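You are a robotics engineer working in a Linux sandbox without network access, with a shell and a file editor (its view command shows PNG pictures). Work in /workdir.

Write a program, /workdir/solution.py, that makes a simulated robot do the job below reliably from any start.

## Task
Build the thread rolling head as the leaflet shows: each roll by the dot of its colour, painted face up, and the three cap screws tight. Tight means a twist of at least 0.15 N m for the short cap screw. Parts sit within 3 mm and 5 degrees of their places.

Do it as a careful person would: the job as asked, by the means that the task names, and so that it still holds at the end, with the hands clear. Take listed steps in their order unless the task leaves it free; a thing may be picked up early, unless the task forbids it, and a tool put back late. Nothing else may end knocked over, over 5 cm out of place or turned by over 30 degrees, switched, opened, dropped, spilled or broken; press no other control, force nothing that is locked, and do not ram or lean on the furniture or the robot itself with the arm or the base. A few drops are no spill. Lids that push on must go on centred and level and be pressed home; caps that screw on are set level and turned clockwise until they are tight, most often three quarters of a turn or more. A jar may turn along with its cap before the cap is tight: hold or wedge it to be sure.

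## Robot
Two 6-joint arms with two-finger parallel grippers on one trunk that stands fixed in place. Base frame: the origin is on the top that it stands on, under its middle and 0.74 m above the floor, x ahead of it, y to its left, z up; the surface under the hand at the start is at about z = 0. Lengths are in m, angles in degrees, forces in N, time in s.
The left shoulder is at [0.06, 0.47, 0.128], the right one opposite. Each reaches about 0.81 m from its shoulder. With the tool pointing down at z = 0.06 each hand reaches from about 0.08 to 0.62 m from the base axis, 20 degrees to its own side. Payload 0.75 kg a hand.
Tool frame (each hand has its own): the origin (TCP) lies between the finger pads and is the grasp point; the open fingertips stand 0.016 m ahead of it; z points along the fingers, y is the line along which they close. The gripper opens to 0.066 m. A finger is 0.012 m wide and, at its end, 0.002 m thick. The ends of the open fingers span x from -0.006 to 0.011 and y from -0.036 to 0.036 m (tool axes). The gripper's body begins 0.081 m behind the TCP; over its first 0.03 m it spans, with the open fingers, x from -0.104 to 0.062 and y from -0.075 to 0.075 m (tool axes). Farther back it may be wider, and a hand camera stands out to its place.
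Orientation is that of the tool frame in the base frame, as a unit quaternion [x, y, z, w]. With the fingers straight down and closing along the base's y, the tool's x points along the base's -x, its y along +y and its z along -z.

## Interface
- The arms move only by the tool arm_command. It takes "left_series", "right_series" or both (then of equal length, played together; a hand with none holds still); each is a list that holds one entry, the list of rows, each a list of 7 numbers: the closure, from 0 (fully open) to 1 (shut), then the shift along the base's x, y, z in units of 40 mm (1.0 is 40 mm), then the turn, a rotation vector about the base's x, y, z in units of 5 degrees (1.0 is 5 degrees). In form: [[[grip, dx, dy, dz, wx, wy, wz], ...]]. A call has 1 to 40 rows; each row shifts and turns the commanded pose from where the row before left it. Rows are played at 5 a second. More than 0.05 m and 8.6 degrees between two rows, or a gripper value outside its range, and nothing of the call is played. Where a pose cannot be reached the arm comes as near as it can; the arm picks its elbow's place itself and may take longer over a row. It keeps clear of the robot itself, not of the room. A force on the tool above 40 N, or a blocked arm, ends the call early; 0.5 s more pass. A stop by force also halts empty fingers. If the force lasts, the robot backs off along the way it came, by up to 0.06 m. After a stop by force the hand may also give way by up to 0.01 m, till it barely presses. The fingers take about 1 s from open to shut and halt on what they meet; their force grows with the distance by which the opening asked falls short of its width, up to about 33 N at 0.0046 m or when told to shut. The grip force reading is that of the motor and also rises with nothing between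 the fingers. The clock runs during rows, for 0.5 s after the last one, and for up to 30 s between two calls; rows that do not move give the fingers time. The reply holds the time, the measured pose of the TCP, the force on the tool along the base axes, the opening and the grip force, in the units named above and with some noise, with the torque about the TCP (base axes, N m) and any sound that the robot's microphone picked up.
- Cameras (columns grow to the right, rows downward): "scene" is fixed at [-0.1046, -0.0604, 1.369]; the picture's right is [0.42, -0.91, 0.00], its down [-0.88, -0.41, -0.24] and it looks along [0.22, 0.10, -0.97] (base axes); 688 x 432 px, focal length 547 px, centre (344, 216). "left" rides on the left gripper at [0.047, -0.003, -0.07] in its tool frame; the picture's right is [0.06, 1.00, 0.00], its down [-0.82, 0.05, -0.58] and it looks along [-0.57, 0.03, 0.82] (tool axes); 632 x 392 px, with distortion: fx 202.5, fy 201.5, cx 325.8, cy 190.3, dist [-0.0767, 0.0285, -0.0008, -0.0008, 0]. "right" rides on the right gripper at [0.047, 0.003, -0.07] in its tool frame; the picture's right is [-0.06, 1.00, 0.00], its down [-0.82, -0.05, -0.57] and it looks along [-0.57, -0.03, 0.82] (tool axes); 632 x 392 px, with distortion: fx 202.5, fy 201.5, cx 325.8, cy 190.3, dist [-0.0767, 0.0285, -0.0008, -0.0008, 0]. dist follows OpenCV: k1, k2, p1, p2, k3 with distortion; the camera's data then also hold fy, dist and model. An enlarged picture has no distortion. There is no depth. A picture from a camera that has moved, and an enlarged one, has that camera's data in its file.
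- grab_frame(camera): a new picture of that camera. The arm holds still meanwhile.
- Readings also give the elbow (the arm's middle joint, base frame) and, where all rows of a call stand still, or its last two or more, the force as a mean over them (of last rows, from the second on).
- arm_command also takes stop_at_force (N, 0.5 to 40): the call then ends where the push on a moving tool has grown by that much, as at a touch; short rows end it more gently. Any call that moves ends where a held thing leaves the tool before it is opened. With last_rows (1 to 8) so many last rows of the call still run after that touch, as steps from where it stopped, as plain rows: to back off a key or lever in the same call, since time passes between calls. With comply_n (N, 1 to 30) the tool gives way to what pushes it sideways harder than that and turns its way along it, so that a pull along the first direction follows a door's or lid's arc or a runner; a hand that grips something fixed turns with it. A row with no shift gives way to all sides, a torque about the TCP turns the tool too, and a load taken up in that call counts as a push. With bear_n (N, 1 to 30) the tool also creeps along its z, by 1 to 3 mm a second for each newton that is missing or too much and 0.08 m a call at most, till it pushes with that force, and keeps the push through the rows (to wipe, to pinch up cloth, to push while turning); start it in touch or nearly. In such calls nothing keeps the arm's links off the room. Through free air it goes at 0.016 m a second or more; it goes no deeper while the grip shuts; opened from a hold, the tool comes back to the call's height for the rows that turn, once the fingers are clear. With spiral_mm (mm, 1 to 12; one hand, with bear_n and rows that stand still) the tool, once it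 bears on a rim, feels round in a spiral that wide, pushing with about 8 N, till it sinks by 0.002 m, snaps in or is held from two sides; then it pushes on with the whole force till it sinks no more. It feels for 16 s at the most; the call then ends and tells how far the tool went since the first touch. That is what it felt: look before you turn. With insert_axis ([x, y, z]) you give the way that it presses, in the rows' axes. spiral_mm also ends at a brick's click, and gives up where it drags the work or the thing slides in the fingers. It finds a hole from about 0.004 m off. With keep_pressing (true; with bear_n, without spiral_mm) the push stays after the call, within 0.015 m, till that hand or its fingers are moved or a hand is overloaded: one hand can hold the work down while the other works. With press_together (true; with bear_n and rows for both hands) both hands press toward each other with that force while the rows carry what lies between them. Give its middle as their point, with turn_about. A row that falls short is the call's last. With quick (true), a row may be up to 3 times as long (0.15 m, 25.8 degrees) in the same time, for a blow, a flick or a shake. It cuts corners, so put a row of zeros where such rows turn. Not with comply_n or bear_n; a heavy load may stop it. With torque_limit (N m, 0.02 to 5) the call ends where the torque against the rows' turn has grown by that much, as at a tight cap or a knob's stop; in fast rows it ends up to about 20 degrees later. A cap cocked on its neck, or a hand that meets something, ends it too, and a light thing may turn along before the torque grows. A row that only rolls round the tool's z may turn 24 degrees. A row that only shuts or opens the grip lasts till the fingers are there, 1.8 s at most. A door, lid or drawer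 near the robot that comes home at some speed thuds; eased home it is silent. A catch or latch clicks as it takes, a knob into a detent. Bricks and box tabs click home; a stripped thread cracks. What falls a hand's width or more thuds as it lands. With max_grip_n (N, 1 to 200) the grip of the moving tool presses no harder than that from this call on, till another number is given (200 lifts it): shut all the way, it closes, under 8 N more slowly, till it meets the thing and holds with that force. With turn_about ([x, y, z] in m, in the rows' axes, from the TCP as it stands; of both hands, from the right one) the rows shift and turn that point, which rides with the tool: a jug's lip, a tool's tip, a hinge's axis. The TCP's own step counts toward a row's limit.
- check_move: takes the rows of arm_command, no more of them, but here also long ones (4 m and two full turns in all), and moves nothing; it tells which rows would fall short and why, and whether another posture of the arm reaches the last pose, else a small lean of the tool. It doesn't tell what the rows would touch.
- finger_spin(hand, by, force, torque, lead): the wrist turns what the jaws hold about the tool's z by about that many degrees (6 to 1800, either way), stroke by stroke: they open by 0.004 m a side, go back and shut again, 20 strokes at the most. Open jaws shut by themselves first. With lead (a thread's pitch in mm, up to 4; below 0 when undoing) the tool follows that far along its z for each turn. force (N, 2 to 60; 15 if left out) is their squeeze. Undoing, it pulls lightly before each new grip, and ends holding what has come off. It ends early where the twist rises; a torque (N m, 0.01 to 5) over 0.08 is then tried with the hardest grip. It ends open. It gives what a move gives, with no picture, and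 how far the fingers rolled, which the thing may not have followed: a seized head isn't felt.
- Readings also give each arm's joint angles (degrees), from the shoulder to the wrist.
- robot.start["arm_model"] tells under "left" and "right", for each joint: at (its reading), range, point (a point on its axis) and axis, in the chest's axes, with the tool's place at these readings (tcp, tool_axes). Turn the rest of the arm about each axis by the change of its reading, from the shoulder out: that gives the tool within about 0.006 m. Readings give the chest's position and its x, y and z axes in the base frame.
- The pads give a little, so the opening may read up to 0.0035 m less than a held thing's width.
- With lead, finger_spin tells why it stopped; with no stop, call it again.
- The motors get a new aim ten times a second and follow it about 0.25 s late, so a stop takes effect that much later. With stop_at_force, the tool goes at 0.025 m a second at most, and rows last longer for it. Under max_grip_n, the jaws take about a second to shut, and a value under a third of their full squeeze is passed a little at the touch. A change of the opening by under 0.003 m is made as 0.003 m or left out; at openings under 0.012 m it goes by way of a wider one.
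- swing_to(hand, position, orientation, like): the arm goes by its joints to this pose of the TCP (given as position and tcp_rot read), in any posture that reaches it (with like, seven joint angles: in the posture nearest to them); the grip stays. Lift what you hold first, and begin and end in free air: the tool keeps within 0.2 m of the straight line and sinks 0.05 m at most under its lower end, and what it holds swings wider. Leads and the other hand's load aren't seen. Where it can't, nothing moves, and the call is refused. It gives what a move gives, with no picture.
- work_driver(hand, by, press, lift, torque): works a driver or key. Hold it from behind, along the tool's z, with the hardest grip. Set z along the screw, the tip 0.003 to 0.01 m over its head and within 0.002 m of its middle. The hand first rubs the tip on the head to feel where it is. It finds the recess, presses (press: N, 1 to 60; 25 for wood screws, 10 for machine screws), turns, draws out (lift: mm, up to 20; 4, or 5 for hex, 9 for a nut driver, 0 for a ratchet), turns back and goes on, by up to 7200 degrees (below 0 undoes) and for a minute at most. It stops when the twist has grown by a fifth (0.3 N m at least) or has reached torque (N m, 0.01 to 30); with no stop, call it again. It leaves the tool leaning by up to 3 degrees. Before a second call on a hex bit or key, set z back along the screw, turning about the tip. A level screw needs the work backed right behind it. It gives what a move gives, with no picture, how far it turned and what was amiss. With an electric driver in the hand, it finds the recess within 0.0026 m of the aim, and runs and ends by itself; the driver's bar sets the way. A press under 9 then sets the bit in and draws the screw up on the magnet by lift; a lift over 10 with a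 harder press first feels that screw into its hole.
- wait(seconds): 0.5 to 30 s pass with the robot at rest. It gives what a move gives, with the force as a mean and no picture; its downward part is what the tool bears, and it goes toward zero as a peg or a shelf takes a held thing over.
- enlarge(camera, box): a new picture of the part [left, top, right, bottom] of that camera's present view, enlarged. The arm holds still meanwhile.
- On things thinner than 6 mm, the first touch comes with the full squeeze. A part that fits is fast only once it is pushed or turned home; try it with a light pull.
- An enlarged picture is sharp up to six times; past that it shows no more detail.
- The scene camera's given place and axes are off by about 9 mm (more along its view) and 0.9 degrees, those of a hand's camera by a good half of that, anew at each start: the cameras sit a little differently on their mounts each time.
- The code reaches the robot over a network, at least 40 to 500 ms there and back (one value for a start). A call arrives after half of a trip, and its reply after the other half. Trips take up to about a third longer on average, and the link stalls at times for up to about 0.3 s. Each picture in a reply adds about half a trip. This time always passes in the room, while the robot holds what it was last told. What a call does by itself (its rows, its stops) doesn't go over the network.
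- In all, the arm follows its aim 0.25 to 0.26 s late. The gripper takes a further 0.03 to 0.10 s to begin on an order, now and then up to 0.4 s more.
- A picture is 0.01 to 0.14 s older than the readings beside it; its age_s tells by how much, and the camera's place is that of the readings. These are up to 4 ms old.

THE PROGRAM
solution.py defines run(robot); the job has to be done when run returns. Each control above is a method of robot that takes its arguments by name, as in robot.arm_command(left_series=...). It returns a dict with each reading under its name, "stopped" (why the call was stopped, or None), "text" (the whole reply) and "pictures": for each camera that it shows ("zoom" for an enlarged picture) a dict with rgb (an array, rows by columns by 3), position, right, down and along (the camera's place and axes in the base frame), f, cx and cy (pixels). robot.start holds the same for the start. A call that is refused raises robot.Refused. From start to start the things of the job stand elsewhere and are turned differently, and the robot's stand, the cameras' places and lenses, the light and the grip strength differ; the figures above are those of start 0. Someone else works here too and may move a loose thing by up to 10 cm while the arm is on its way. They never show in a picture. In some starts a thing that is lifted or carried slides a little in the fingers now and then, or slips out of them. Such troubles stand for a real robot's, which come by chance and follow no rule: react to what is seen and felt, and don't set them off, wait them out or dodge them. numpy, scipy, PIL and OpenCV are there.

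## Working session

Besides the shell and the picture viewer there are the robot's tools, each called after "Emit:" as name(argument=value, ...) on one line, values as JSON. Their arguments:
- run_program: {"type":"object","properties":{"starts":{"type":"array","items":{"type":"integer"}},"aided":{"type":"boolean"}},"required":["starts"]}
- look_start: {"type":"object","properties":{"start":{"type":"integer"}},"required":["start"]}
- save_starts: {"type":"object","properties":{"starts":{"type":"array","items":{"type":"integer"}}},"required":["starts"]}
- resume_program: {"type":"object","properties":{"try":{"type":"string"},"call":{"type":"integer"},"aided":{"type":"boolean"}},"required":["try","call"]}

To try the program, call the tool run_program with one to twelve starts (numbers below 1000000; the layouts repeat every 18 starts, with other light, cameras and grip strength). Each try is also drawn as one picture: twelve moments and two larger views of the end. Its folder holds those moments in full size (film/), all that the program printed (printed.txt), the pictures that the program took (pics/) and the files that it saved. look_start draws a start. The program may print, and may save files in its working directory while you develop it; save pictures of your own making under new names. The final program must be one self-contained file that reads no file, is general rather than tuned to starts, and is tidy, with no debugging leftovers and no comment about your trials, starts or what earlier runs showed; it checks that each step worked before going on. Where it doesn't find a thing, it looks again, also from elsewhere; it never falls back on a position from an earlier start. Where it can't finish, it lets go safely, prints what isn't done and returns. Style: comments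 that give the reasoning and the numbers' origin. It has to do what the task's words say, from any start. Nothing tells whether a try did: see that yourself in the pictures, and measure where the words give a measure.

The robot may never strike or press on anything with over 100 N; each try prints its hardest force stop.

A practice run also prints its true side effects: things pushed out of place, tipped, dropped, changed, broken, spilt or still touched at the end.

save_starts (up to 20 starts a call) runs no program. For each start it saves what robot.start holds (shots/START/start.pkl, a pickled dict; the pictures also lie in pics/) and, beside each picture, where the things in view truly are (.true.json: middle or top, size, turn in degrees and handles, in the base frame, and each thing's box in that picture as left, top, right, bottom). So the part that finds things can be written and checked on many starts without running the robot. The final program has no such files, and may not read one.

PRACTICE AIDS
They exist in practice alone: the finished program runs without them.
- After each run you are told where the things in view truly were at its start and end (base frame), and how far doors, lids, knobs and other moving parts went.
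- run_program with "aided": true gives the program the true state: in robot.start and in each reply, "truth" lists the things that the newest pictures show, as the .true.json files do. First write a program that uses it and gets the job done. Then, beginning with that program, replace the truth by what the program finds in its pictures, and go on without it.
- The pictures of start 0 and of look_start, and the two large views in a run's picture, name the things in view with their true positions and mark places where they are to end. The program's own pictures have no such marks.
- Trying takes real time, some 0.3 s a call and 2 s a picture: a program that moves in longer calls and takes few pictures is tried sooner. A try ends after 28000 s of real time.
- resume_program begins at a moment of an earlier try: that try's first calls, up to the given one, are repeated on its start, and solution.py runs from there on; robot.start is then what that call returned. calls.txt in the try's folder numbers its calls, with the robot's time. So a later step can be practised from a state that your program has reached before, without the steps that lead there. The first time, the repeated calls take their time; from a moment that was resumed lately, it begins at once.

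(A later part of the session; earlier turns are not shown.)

```bash
cd /workdir && ls -la . src runs | head -100 && cat build.sh dev.py && wc -l src/*
```

```text
.:
total 252
drwxr-xr-x  9 agent agent  4096 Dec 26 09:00 .
drwxr-xr-x 22 root  root   4096 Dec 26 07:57 ..
drwxr-xr-x  2 agent agent  4096 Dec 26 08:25 __pycache__
-rw-r--r--  1 agent agent   963 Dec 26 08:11 a1.py
-rw-r--r--  1 agent agent  1473 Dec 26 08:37 a10.py
-rw-r--r--  1 agent agent  2423 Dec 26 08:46 a11.py
-rw-r--r--  1 agent agent   843 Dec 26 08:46 a12.py
-rw-r--r--  1 agent agent   728 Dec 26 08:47 a13.py
-rw-r--r--  1 agent agent   409 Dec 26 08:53 a14.py
-rw-r--r--  1 agent agent   586 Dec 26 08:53 a15.py
-rw-r--r--  1 agent agent   359 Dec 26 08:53 a16.py
-rw-r--r--  1 agent agent  1074 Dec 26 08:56 a17.py
-rw-r--r--  1 agent agent   659 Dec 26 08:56 a18.py
-rw-r--r--  1 agent agent   719 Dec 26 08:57 a19.py
-rw-r--r--  1 agent agent  3371 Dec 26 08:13 a2.py
-rw-r--r--  1 agent agent  1853 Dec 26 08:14 a3.py
-rw-r--r--  1 agent agent  1331 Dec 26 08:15 a4.py
-rw-r--r--  1 agent agent   485 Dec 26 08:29 a5.py
-rw-r--r--  1 agent agent  1757 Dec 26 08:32 a6.py
-rw-r--r--  1 agent agent  1362 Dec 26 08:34 a7.py
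-rw-r--r--  1 agent agent   495 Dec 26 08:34 a8.py
-rw-r--r--  1 agent agent   647 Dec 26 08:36 a9.py
-rwxr-xr-x  1 agent agent   366 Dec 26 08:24 build.sh
-rw-r--r--  1 agent agent  2635 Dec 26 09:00 dev.py
-rw-r--r--  1 agent agent 50012 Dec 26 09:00 lib.py
-rw-r--r--  1 agent agent  2491 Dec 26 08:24 m_cal.py
-rw-r--r--  1 agent agent  5866 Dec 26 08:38 m_col.py
-rw-r--r--  1 agent agent   799 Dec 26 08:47 m_mot.py
-rw-r--r--  1 agent agent  5147 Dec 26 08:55 meas.py
-rw-r--r--  1 agent agent   707 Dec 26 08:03 mont.py
drwxr-xr-x  2 agent agent  4096 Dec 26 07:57 pics
drwxr-xr-x 22 agent agent  4096 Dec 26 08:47 runs
drwxr-xr-x 20 agent agent  4096 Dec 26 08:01 shots
-rw-r--r--  1 agent agent 33195 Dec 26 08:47 solution.py
drwxr-xr-x  2 agent agent  4096 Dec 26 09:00 src
drwxr-xr-x  3 agent agent  4096 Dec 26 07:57 start0
-rw-r--r--  1 agent agent  1492 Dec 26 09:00 t1.py
drwxr-xr-x  2 agent agent  4096 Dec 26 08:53 v
-rw-r--r--  1 agent agent  1660 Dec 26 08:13 vis0.py
-rw-r--r--  1 agent agent  2328 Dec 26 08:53 viz.py

runs:
total 88
drwxr-xr-x 22 agent agent 4096 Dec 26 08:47 .
drwxr-xr-x  9 agent agent 4096 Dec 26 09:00 ..
drwxr-xr-x  4 agent agent 4096 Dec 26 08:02 002_start2
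drwxr-xr-x  4 agent agent 4096 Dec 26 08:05 003_start0
drwxr-xr-x  4 agent agent 4096 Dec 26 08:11 004_start13
drwxr-xr-x  4 agent agent 4096 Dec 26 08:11 004_start14
drwxr-xr-x  4 agent agent 4096 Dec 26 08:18 005_start3
drwxr-xr-x  4 agent agent 4096 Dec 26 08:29 006_start0
drwxr-xr-x  4 agent agent 4096 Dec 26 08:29 006_start4
drwxr-xr-x  4 agent agent 4096 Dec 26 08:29 006_start6
drwxr-xr-x  4 agent agent 4096 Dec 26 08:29 006_start7
drwxr-xr-x  4 agent agent 4096 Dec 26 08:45 007_start0
drwxr-xr-x  4 agent agent 4096 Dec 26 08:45 007_start1
drwxr-xr-x  4 agent agent 4096 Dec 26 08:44 007_start2
drwxr-xr-x  4 agent agent 4096 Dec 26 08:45 007_start3
drwxr-xr-x  4 agent agent 4096 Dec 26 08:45 007_start4
drwxr-xr-x  4 agent agent 4096 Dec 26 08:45 007_start5
drwxr-xr-x  4 agent agent 4096 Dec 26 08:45 007_start6
drwxr-xr-x  4 agent agent 4096 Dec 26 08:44 007_start7
drwxr-xr-x  4 agent agent 4096 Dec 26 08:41 007_start8
drwxr-xr-x  4 agent agent 4096 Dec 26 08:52 008_start1
drwxr-xr-x  4 agent agent 4096 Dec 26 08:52 008_start3

src:
total 68
drwxr-xr-x 2 agent agent  4096 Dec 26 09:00 .
drwxr-xr-x 9 agent agent  4096 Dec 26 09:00 ..
-rw-r--r-- 1 agent agent  5324 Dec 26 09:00 p0_head.py
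-rw-r--r-- 1 agent agent 14341 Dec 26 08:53 p1_arm.py
-rw-r--r-- 1 agent agent 14788 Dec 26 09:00 p2_vision.py
-rw-r--r-- 1 agent agent  8213 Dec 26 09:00 p3_shapes.py
-rw-r--r-- 1 agent agent  7346 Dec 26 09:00 p4_find.py
#!/bin/bash
# build.sh MAIN  -> dev solution.py ; lib.py always holds the parts without main
cat src/p*.py > lib.py
{ cat lib.py; cat $1; cat <<'E'


_run = run
def run(robot):
    import sys; sys.path.insert(0, '/workdir')
    from dev import Log
    robot = Log(robot)
    try: _run(robot)
    finally: robot.save()
E
} > solution.py; python3 -c "import solution"
"""development helpers: logging wrapper and loaders"""
import numpy as np, pickle, time, glob, cv2
class Log:
    def __init__(s,robot):
        s.r=robot; s.start=robot.start; s.Refused=robot.Refused; s.log=[('start',{},s.strip(robot.start),None)]; s.tag=None; s.notes=[]; s.now=0; s.last=None; s.out=open('say.txt','w'); s.truth=robot.start.get('truth')
    def strip(s,r):
        o={k:v for k,v in r.items() if k!='pictures'}
        o['pictures']={c:{k:v for k,v in p.items() if k!='rgb'} for c,p in r.get('pictures',{}).items()}
        return o
    def note(s,*a,**k): s.notes.append((len(s.log)-1,a,pickle.loads(pickle.dumps(plain(k)))))
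    def say(s,*a):
        with np.printoptions(precision=1,suppress=True,linewidth=200): print(f'[{len(s.log)-1} {s.now:.0f}s]',*[(round(float(x),2) if isinstance(x,(float,np.floating)) else x) for x in a],flush=True,file=s.out)
    def shot(s,sh): s.flush(); s.last=(len(s.log)-1,sh)
    def flush(s):
        if s.last: s.notes.append((s.last[0],('fits',),dict(fits=[(p.astype('f4'),g.astype('f2')) for p,g in s.last[1].fits[-8:]],held=plain(s.last[1].held and (s.last[1].held.shape.name,s.last[1].held.pose)))))
    def __getattr__(s,n):
        f=getattr(s.r,n)
        def g(**kw):
            t=time.time(); r=f(**kw); o=s.strip(r); o['real']=time.time()-t; s.now=r.get('time_s',s.now); s.truth=r.get('truth',s.truth)
            s.log.append((n,kw,o,s.tag))
            if len(s.log)%50==0: s.save()
            return r
        return g
    def save(s): pickle.dump((s.log,s.notes),open('log.pkl','wb'))
def plain(x):
    if isinstance(x,dict): return {k:plain(v) for k,v in x.items()}
    if isinstance(x,(list,tuple)): return [plain(v) for v in x]
    if type(x).__name__=='Pose': return ('Pose',x.p,x.R)
    return x
def load(run,rgb=True):
    lg,notes=pickle.load(open(run+'/log.pkl','rb')); fs=[f for f in glob.glob(run+'/pics/*.png') if not f.split('/')[-1].startswith('000')]
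    fs.sort(key=lambda f:int(f.split('/')[-1].split('_')[0]))
    out=[]; k=0; last=lg[0][2]
    for i,(n,kw,r,tag) in enumerate(lg):
        if 'left_position' in r: last=r
        if i and r['pictures']:
            p=dict(list(r['pictures'].values())[0]); p['file']=fs[k]; k+=1
            if rgb: p['rgb']=cv2.imread(p['file'])[:,:,::-1].copy()
            p['cam']=kw['camera']; p['read']=last; p['tag']=tag; p['truth']=r.get('truth'); p['i']=i; out.append(p)
    return lg,notes,out
class Fake:
    def __init__(s,lg): s.start=lg[0][2]
    def note(s,*a,**k): pass
    def shot(s,sh): pass
    def say(s,*a):
        with np.printoptions(precision=1,suppress=True,linewidth=200): print(*a)
  164 src/p0_head.py
  278 src/p1_arm.py
  292 src/p2_vision.py
  150 src/p3_shapes.py
  144 src/p4_find.py
 1028 total
```

```bash
cd /workdir && cat src/p0_head.py src/p1_arm.py
```

```text
import itertools
from functools import cached_property

import cv2
import numpy as np
from scipy.optimize import least_squares
from scipy.spatial import ConvexHull
from scipy.spatial.transform import Rotation

# Lengths are in m and angles in rad throughout; MM and DEG only make numbers readable.
MM = 0.001
DEG = np.pi / 180
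EX, EY, EZ = np.eye(3)


class Trouble(Exception):
    """A step did not work; the caller may look again and repeat it."""


# ---------------------------------------------------------------- small geometry

def unit(v):
    v = np.asarray(v, float)
    return v / np.maximum(np.linalg.norm(v, axis=-1, keepdims=True), 1e-12)


def length(v):
    return np.linalg.norm(v, axis=-1)


def wrap(a):
    return (a + np.pi) % (2 * np.pi) - np.pi


def turn(v):
    """Rotation matrix of a rotation vector."""
    return Rotation.from_rotvec(v).as_matrix()


def rotvec(R):
    return Rotation.from_matrix(R).as_rotvec()


def about(axis, angle):
    """Rotation matrices about one axis, for an angle or an array of angles."""
    return turn(np.multiply.outer(np.ravel(angle), axis)).reshape(np.shape(angle) + (3, 3))


def heading(a):
    """Level unit vectors at the given angles from the base's x."""
    return np.stack([np.cos(a), np.sin(a), np.zeros_like(a)], -1)


def angle_between(a, b):
    return np.arccos(np.clip(np.sum(unit(a) * unit(b), -1), -1, 1))


def frame_along(z):
    """Some right-handed frame whose third column is z."""
    z = unit(z)
    x = unit(np.cross(EY if abs(z[1]) < 0.9 else EX, z))
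    return np.stack([x, np.cross(z, x), z], -1)


class Pose:
    """A rigid placement: position p and rotation matrix R."""

    def __init__(self, p=(0, 0, 0), R=None):
        self.p = np.array(p, float)
        self.R = np.eye(3) if R is None else np.array(R, float)

    def __mul__(self, other):
        return Pose(self(other.p), self.R @ other.R)

    def __call__(self, points):
        return np.asarray(points) @ self.R.T + self.p

    def inverse(self):
        return Pose(-self.p @ self.R, self.R.T)

    def shifted(self, d):
        return Pose(self.p + d, self.R)

    def nudged(self, x):
        """Shifted by x[:3] and turned in place by x[3:], both along its own axes."""
        return self * Pose(x[:3], turn(x[3:]))

    def toward(self, other, t):
        return Pose(self.p + t * (other.p - self.p), turn(t * rotvec(other.R @ self.R.T)) @ self.R)

    @property
    def axis(self):
        return self.R[:, 2]

    @property
    def yaw(self):
        return np.arctan2(self.R[1, 0], self.R[0, 0])


def flat(x, y, z=0.0, yaw=0.0):
    """A level pose."""
    return Pose((x, y, z), about(EZ, yaw))


def pointing(yaw, lean=0.0):
    """Tool rotation that points down with its -x side toward yaw, then leans its fingers toward
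    that side by lean."""
    return about(EZ, yaw) @ about(EY, np.pi - np.asarray(lean))


class Solid:
    """A convex body, given by its corners; used for what hides what and what would touch what."""

    def __init__(self, corners, planes=None):
        self.corners = np.asarray(corners, float)
        if planes is None:
            planes = np.unique(ConvexHull(self.corners).equations.round(7), axis=0)
        self.planes = planes

    def at(self, pose):
        normals = self.planes[:, :3] @ pose.R.T
        return Solid(pose(self.corners), np.c_[normals, self.planes[:, 3] - normals @ pose.p])

    def gap(self, points):
        """A lower bound of the points' distances from the solid, negative inside."""
        return (points @ self.planes[:, :3].T + self.planes[:, 3]).max(-1)

    def hides(self, eye, points, grow=0.0):
        """Which of the lines of sight from eye to the points pass through the solid."""
        outside = self.planes[:, :3] @ eye + self.planes[:, 3] - grow
        rate = (points - eye) @ self.planes[:, :3].T
        t = -outside / np.where(np.abs(rate) < 1e-12, 1e-12, rate)
        enter = np.where(rate < 0, t, 0).max(-1)
        leave = np.where(rate >= 0, t, 1).min(-1)
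        return enter < np.minimum(leave, 1 - (1.5 * MM + 3 * grow) / length(points - eye))

    def with_shadow(self):
        """The solid with all that lies under it."""
        return Solid(np.vstack([self.corners, self.corners * (1, 1, 0) - 0.05 * EZ]))

    def skin(self, spacing=6 * MM):
        """Points all over the surface, about that far apart."""
        points = []
        for a, b, c in self.corners[ConvexHull(self.corners).simplices]:
            n = int(max(length(a - b), length(b - c), length(c - a)) / spacing * 1.5) + 1
            u, v = np.mgrid[:n + 1, :n + 1].reshape(2, -1) / n
            points.append((a + np.outer(u, b - a) + np.outer(v, c - a))[u + v <= 1 + 1e-9])
        points = np.vstack(points)
        return points[np.unique(np.round(points / spacing), axis=0, return_index=True)[1]]


def rim(radius, z, centre=(0, 0), count=12):
    a = np.arange(count) * 2 * np.pi / count
    return radius * heading(a) + (centre[0], centre[1], z)


def drum(radius, z0, z1, centre=(0, 0), count=16):
    """An upright cylinder, in mm."""
    return Solid(np.vstack([rim(radius, z, centre, count) for z in (z0, z1)]) * MM)


def brick(xs, ys, zs):
    """A box between pairs of coordinates, in mm."""
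    return Solid(np.array([(x, y, z) for x in xs for y in ys for z in zs]) * MM)


# ---------------------------------------------------------------- the arms

# The upper arm is cranked, 0.06 m aside on 0.30 m, so it leads the shoulder's reading by this.
CRANK = np.arctan2(0.06, 0.30)
# Joint ranges of robot.start["arm_model"] less a reserve. The elbow also stays off the stretched
# arm (11 degrees) and the wrist off its singular straight position.
JOINT_LOW = np.array([-170, -95, 25, -150, 15, -170]) * DEG
JOINT_HIGH = np.array([170, 66, 170, 150, 122, 170]) * DEG
# The robot keeps an arm from turning more than 77 degrees toward its trunk.
WAIST_INWARD = 75.5 * DEG
# How far a joint's aim must lead it before friction lets it slide (measured by slow reversals).
SLACK = np.array([0.15, 0.45, 0.3, 0.18, 0.22, 0.12]) * DEG
FULL_OPENING = 66 * MM
VIEW = (632, 392)                   # a hand camera's picture, in pixels
TIP = 16 * MM                       # the fingertips stand this far ahead of the TCP


class Arm:
    """One arm: its kinematics, their calibration, and moves that allow for joint friction.

    Poses that go in and out are true poses. The readings are motor angles; `offset` turns them
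    into true joint angles, `base` is how the arm truly stands, and `mount` is the camera's true
    pose on the tool.
    """

    def __init__(self, robot, name):
        self.robot, self.name = robot, name
        start = robot.start
        model = start["arm_model"][name]
        points = np.array(model["point"])
        self.shoulder = points[1] + start["chest position"]
        self.links = length(np.diff([points[1], points[3], points[5], model["tcp"]], axis=0))
        # The left arm is the right one mirrored: waist and both rolls count the other way.
        way = np.sign(model["axis"][0][2])
        self.signs = np.array([way, 1, 1, way, 1, way])
        self.offset, self.base = np.zeros(6), Pose()
        self.read(start)
        self.lens = start["pictures"][name]
        self.read_mount = self.nominal(self.q).inverse() * camera_pose(self.lens)
        self.mount = self.read_mount
        self.aim = self.q.copy()
        self.slack = SLACK.copy()
        self.doubt = np.array([np.diag([DEG, 0.4 * s])**2 for s in SLACK])     # of aim and slack
        self.closure = 0.0
        self.held = None
        self.cast = None                # its camera's colour shift
        self.calibrated = False

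    # ---- kinematics

    def chain(self, q):
        """Elbow, wrist, TCP, tool rotation and joint axes for joint angles q (..., 6)."""
        q = np.asarray(q)
        waist = about(EZ, q[..., 0])
        fore = waist @ about(EY, q[..., 1] + q[..., 2])
        rolled = fore @ about(EZ, q[..., 3])
        R = rolled @ about(EY, q[..., 4]) @ about(EZ, q[..., 5])
        elbow = self.shoulder + self.links[0] * (waist @ about(EY, q[..., 1] + CRANK))[..., 2]
        wrist = elbow + self.links[1] * fore[..., 2]
        axes = np.stack([waist[..., 2], waist[..., 1], waist[..., 1], fore[..., 2],
                         rolled[..., 1], R[..., 2]], -2)
        return elbow, wrist, wrist + self.links[2] * R[..., 2], R, axes

    def nominal(self, q):
        return Pose(*self.chain(q)[2:4])

    def inverse(self, p, R):
        """Joint angles for TCP poses (..., 3) and (..., 3, 3), elbow up; NaN beyond the reach."""
        upper, fore, tool = self.links
        w = p - tool * R[..., 2] - self.shoulder
        span = length(w)
        waist = np.arctan2(w[..., 1], w[..., 0])
        slope = np.arctan2(length(w[..., :2]), w[..., 2])
        far = span >= upper + fore
        span = np.clip(span, 0.02, upper + fore - 1e-9)
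        shoulder = slope - np.arccos((upper**2 + span**2 - fore**2) / (2 * upper * span)) - CRANK
        forearm = slope + np.arccos((fore**2 + span**2 - upper**2) / (2 * fore * span))
        M = np.swapaxes(about(EZ, waist) @ about(EY, forearm), -1, -2) @ R
        q = np.stack([waist, shoulder, forearm - shoulder, np.arctan2(M[..., 1, 2], M[..., 0, 2]),
                      np.arccos(np.clip(M[..., 2, 2], -1, 1)),
                      np.arctan2(M[..., 2, 1], -M[..., 2, 0])], -1)
        return np.where(far[..., None], np.nan, q)

    def true(self, q):
        return self.base * self.nominal(q + self.offset)

    def solve(self, p, R):
        """The readings at which the tool truly has these poses; NaN where it cannot."""
        q = self.inverse(self.base.inverse()(p), self.base.R.T @ R) - self.offset
        fine = np.all((q > JOINT_LOW) & (q < JOINT_HIGH), -1) & (q[..., 0] * self.signs[0] < WAIST_INWARD)
        return np.where(fine[..., None], q, np.nan)

    def reaches(self, pose):
        return not np.isnan(self.solve(pose.p, pose.R)[0])

    @property
    def pose(self):
        return self.true(self.q)

    def calibrate(self, views):
        """Find the joints' offsets and the camera's mount from views of one resting thing, each
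        the readings and the thing's pose as the camera saw it. Returns the thing's pose in the
        arm's own frame, and the misfit in units of a view's usual error (0.25 mm, 0.12 degrees)."""
        first = self.nominal(views[0][0]) * self.read_mount * views[0][1]
        level, middle = flat(*first.p[:2], 0, first.yaw), 0.04 * EZ
        # How far each unknown may stray. The waist's offset cannot be told from a turned base.
        spread = np.r_[np.array([0.01, 0.6, 0.6, 2.5, 2, 2.5]) * DEG, 0.003, 0.003, 0.007, [0.5 * DEG] * 3,
                       0.1, 0.1, 0.003, 0.5 * DEG, 0.5 * DEG, 0.5]

        def misses(x):
            x = x * spread
            mount, thing = self.read_mount.nudged(x[6:12]), level.nudged(x[12:])
            seen = [self.nominal(q + x[:6]) * mount * pose for q, pose in views]
            return np.r_[np.ravel([[(s(middle) - thing(middle)) / (0.25 * MM),
                                    rotvec(s.R @ thing.R.T) / (0.12 * DEG)] for s in seen]), x / spread]

        best = least_squares(misses, least_squares(misses, np.zeros(18)).x, loss="soft_l1", f_scale=2)
        x = best.x * spread
        self.offset, self.mount = x[:6], self.read_mount.nudged(x[6:12])
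        return level.nudged(x[12:]), np.sqrt(np.mean(best.fun[:-18]**2))

    # ---- readings

    def read(self, reply):
        """Take joint angles from a reply. Their own reading is rounded to 0.1 degree (0.9 mm at
        the tool), so they are refined with the TCP and the elbow, which read to 0.1 mm."""
        get = lambda key: np.array(reply[f"{self.name}_{key}"], float)
        q = get("joint angles")[[0, 1, 3, 4, 5, 6]] * DEG * self.signs
        elbow, wrist, tcp, R, axes = self.chain(q)
        pivots = np.array([self.shoulder, self.shoulder, elbow, wrist, wrist, wrist])
        at_elbow = np.cross(axes, elbow - pivots) * (np.arange(6) < 2)[:, None]
        A = np.vstack([np.cross(axes, tcp - pivots).T / (0.08 * MM), at_elbow.T / (0.15 * MM),
                       axes.T / (0.06 * DEG), np.eye(6) / (0.04 * DEG)])
        b = np.r_[(get("position") - tcp) / (0.08 * MM), (get("elbow") - elbow) / (0.15 * MM),
                  rotvec(Rotation.from_quat(get("tcp_rot")).as_matrix() @ R.T) / (0.06 * DEG),
                  np.zeros(6)]
        self.q = q + np.linalg.lstsq(A, b, rcond=None)[0]
        self.opening = float(get("gripper_width"))
        self.force = get("ft_force")
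        self.reply = reply

    def angles_of(self, picture):
        """The readings at the moment of a picture; the arm creeps a little after a move."""
        tool = camera_pose(picture) * self.read_mount.inverse()
        q = self.inverse(tool.p, tool.R)
        q = self.q + wrap(q - self.q)
        return q if np.all(np.abs(q - self.q) < 3 * DEG) else self.q

    # ---- moves

    def play(self, path, touching=False, pause=0, **options):
        """Lead the joints through the readings in path, one row each.

        A joint sticks until its aim leads it by its slack, so each aim is put that far ahead in
        the joint's direction of travel. Returns why the robot stopped early, or None.
        """
        rows, at, aim, way = [], self.q.copy(), self.aim.copy(), np.zeros(6)
        for q in list(path) + [None] * pause:
            new = aim
            if q is not None:
                moving = np.abs(q - at) > 0.01 * DEG
                way = np.where(moving, np.sign(q - at), way)
                new = np.where(moving, q + way * self.slack, aim)
                at = np.where(moving, q, at)
            a, b = self.nominal(aim), self.nominal(new)
            shift, spin = (b.p - a.p) / 0.04, rotvec(b.R @ a.R.T) / (5 * DEG)
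            parts = int(max(length(shift) / 1.24, length(spin) / 1.7)) + 1
            rows += [[float(self.closure), *(shift / parts).tolist(), *(spin / parts).tolist()]] * parts
            aim = new
        travel = np.abs(at - self.q).max()
        for i in range(0, len(rows), 40):
            reply = self.robot.arm_command(**{self.name + "_series": [rows[i:i + 40]]}, **options)
            upset = reply["stopped"] or ("out of reach" if "out of reach" in reply["text"] else None)
            if upset:
                break
        before = self.q  #DBG
        self.read(reply)
        self.robot.note('play', self.name, at=at, aim=aim, q=self.q, before=before, way=way, slack=self.slack, touching=touching, upset=upset)  #DBG
        self.aim = aim
        if upset:
            self.lose_aim()
        elif not touching:          # in touch it is the work that holds a joint back
            self.learn(self.q - at, way, travel)
        return upset

    def lose_aim(self):
        """After a stop, or one of its own skills, the robot aims about where the arm is."""
        self.aim = self.q.copy()
        self.doubt[:, 0, 0] += DEG**2

    def learn(self, miss, way, travel):
        """A Kalman filter per joint: what it ends up off is put down to its aim (which shifts with
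        the arm's weight) or to its slack. Both change with the posture, so travel adds doubt."""
        far = min(travel / (40 * DEG), 1)
        drift = np.array([np.diag([(0.03 + 0.5 * far) * DEG, (0.03 + 0.25 * far) * s])**2 for s in SLACK])
        self.doubt += drift
        for j in np.flatnonzero(way):
            effect = np.array([1, -way[j]])
            spread = self.doubt[j] @ effect
            gain = spread / (effect @ spread + ((0.06 + 0.3 * far) * DEG)**2)
            self.aim[j] += gain[0] * miss[j]
            self.slack[j] = np.clip(self.slack[j] + gain[1] * miss[j], 0, 3 * SLACK[j])
            self.doubt[j] -= np.outer(gain, spread)

    def between(self, a, b, step=35 * MM):
        """Rows from readings a to b along a straight line in joint space, easing in and out."""
        ts = np.linspace(0, 1, 9)[:, None]
        _, _, p, R, _ = self.chain(a + ts * (b - a))
        far = length(np.diff(p, axis=0)).max() * 8
        spin = length(rotvec(R[1:] @ np.swapaxes(R[:-1], 1, 2))).max() * 8
        count = int(max(far / step, spin / (7.6 * DEG))) + 1
        pace = np.ones(count) if count < 3 else np.r_[0.5, np.ones(count - 1), 0.5]
        return list(a + (np.cumsum(pace) / pace.sum())[:, None] * (b - a))

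    def line(self, goal, step=25 * MM, start=None):
        """Rows along a straight line of the tool to the pose goal."""
        start = start or self.pose
        count = int(max(length(goal.p - start.p) / step, length(rotvec(goal.R @ start.R.T)) / (7 * DEG))) + 1
        poses = [start.toward(goal, (k + 1) / count) for k in range(count)]
        path = self.solve(np.array([x.p for x in poses]), np.array([x.R for x in poses]))
        if np.isnan(path).any():
            raise Trouble("a pose is out of reach")
        return list(path)

    def ease_to(self, goal, point=np.zeros(3), step=10 * MM, touching=False):
        """A slow straight move that is exact for a point of the tool frame.

        Every joint that moves stops about 0.1 degree off, so wrist joints that are nearly right
        stay as they are, and the three big joints make up for them.
        """
        path = np.array(self.line(goal, step))
        idle = (np.abs(path - self.q).max(0) < 0.5 * DEG) & (np.arange(6) > 2)
        for q in path:
            place = self.true(q)(point)
            q[idle] = self.q[idle]
            now = self.true(q)(point)
            rates = np.array([self.true(q + 1e-5 * e)(point) - now for e in np.eye(6)[:3]]) / 1e-5
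            q[:3] += np.linalg.solve(rates.T, place - now)
        if np.abs(path[:, 0] - self.q[0]).max() < 0.03 * DEG:
            path[:, 0] = self.q[0]
        path = [self.q, *path]
        # The first row only takes up the slack, the last is short, and the pause lets it settle.
        path.insert(-1, 0.25 * path[-2] + 0.75 * path[-1])
        path[0] = self.q + np.clip(path[1] - self.q, -0.011 * DEG, 0.011 * DEG)
        return self.play(path, touching, pause=3)

    def off_by(self, goal, point=np.zeros(3)):
        return self.pose(point) - goal(point)

    # ---- its camera

    def shoot(self, box):
        """An enlarged picture of the box (left, top, right, bottom), moved to fit the view."""
        box, size = np.reshape(box, (2, 2)), np.array(VIEW)
        box = box - np.minimum(box[0], 0) - np.maximum(box[1] - size, 0)
        reply = self.robot.enlarge(camera=self.name, box=np.clip(box, 0, size).astype(int).ravel().tolist())
        return Shot(reply["pictures"]["zoom"], self)

    def shoot_at(self, points, margin):
        """An enlarged picture that holds the points with a margin around them."""
        v = (self.pose * self.mount).inverse()(np.atleast_2d(points))
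        depth = np.maximum(v[:, 2:], 0.03)
        xy = np.clip(v[:, :2] / depth, -1.8, 1.8)
        r2 = np.sum(xy**2, 1, keepdims=True)
        k1, k2 = self.lens["dist"][:2]
        pixels = xy * (1 + k1 * r2 + k2 * r2**2) * self.lens["f"] + (self.lens["cx"], self.lens["cy"])
        pad = self.lens["f"] * margin / depth
        low, high = (pixels - pad).min(0), (pixels + pad).max(0)
        half = np.array(VIEW) / 2 * np.clip(((high - low) / VIEW).max(), 1 / 6, 1)  # sharp up to six times
        return self.shoot([(low + high) / 2 - half, (low + high) / 2 + half])


def camera_pose(picture):
    """A picture's given camera pose, with x right, y down and z along the view."""
    U, _, V = np.linalg.svd(np.array([picture["right"], picture["down"], picture["along"]]).T)
    return Pose(picture["position"], U @ V)
```

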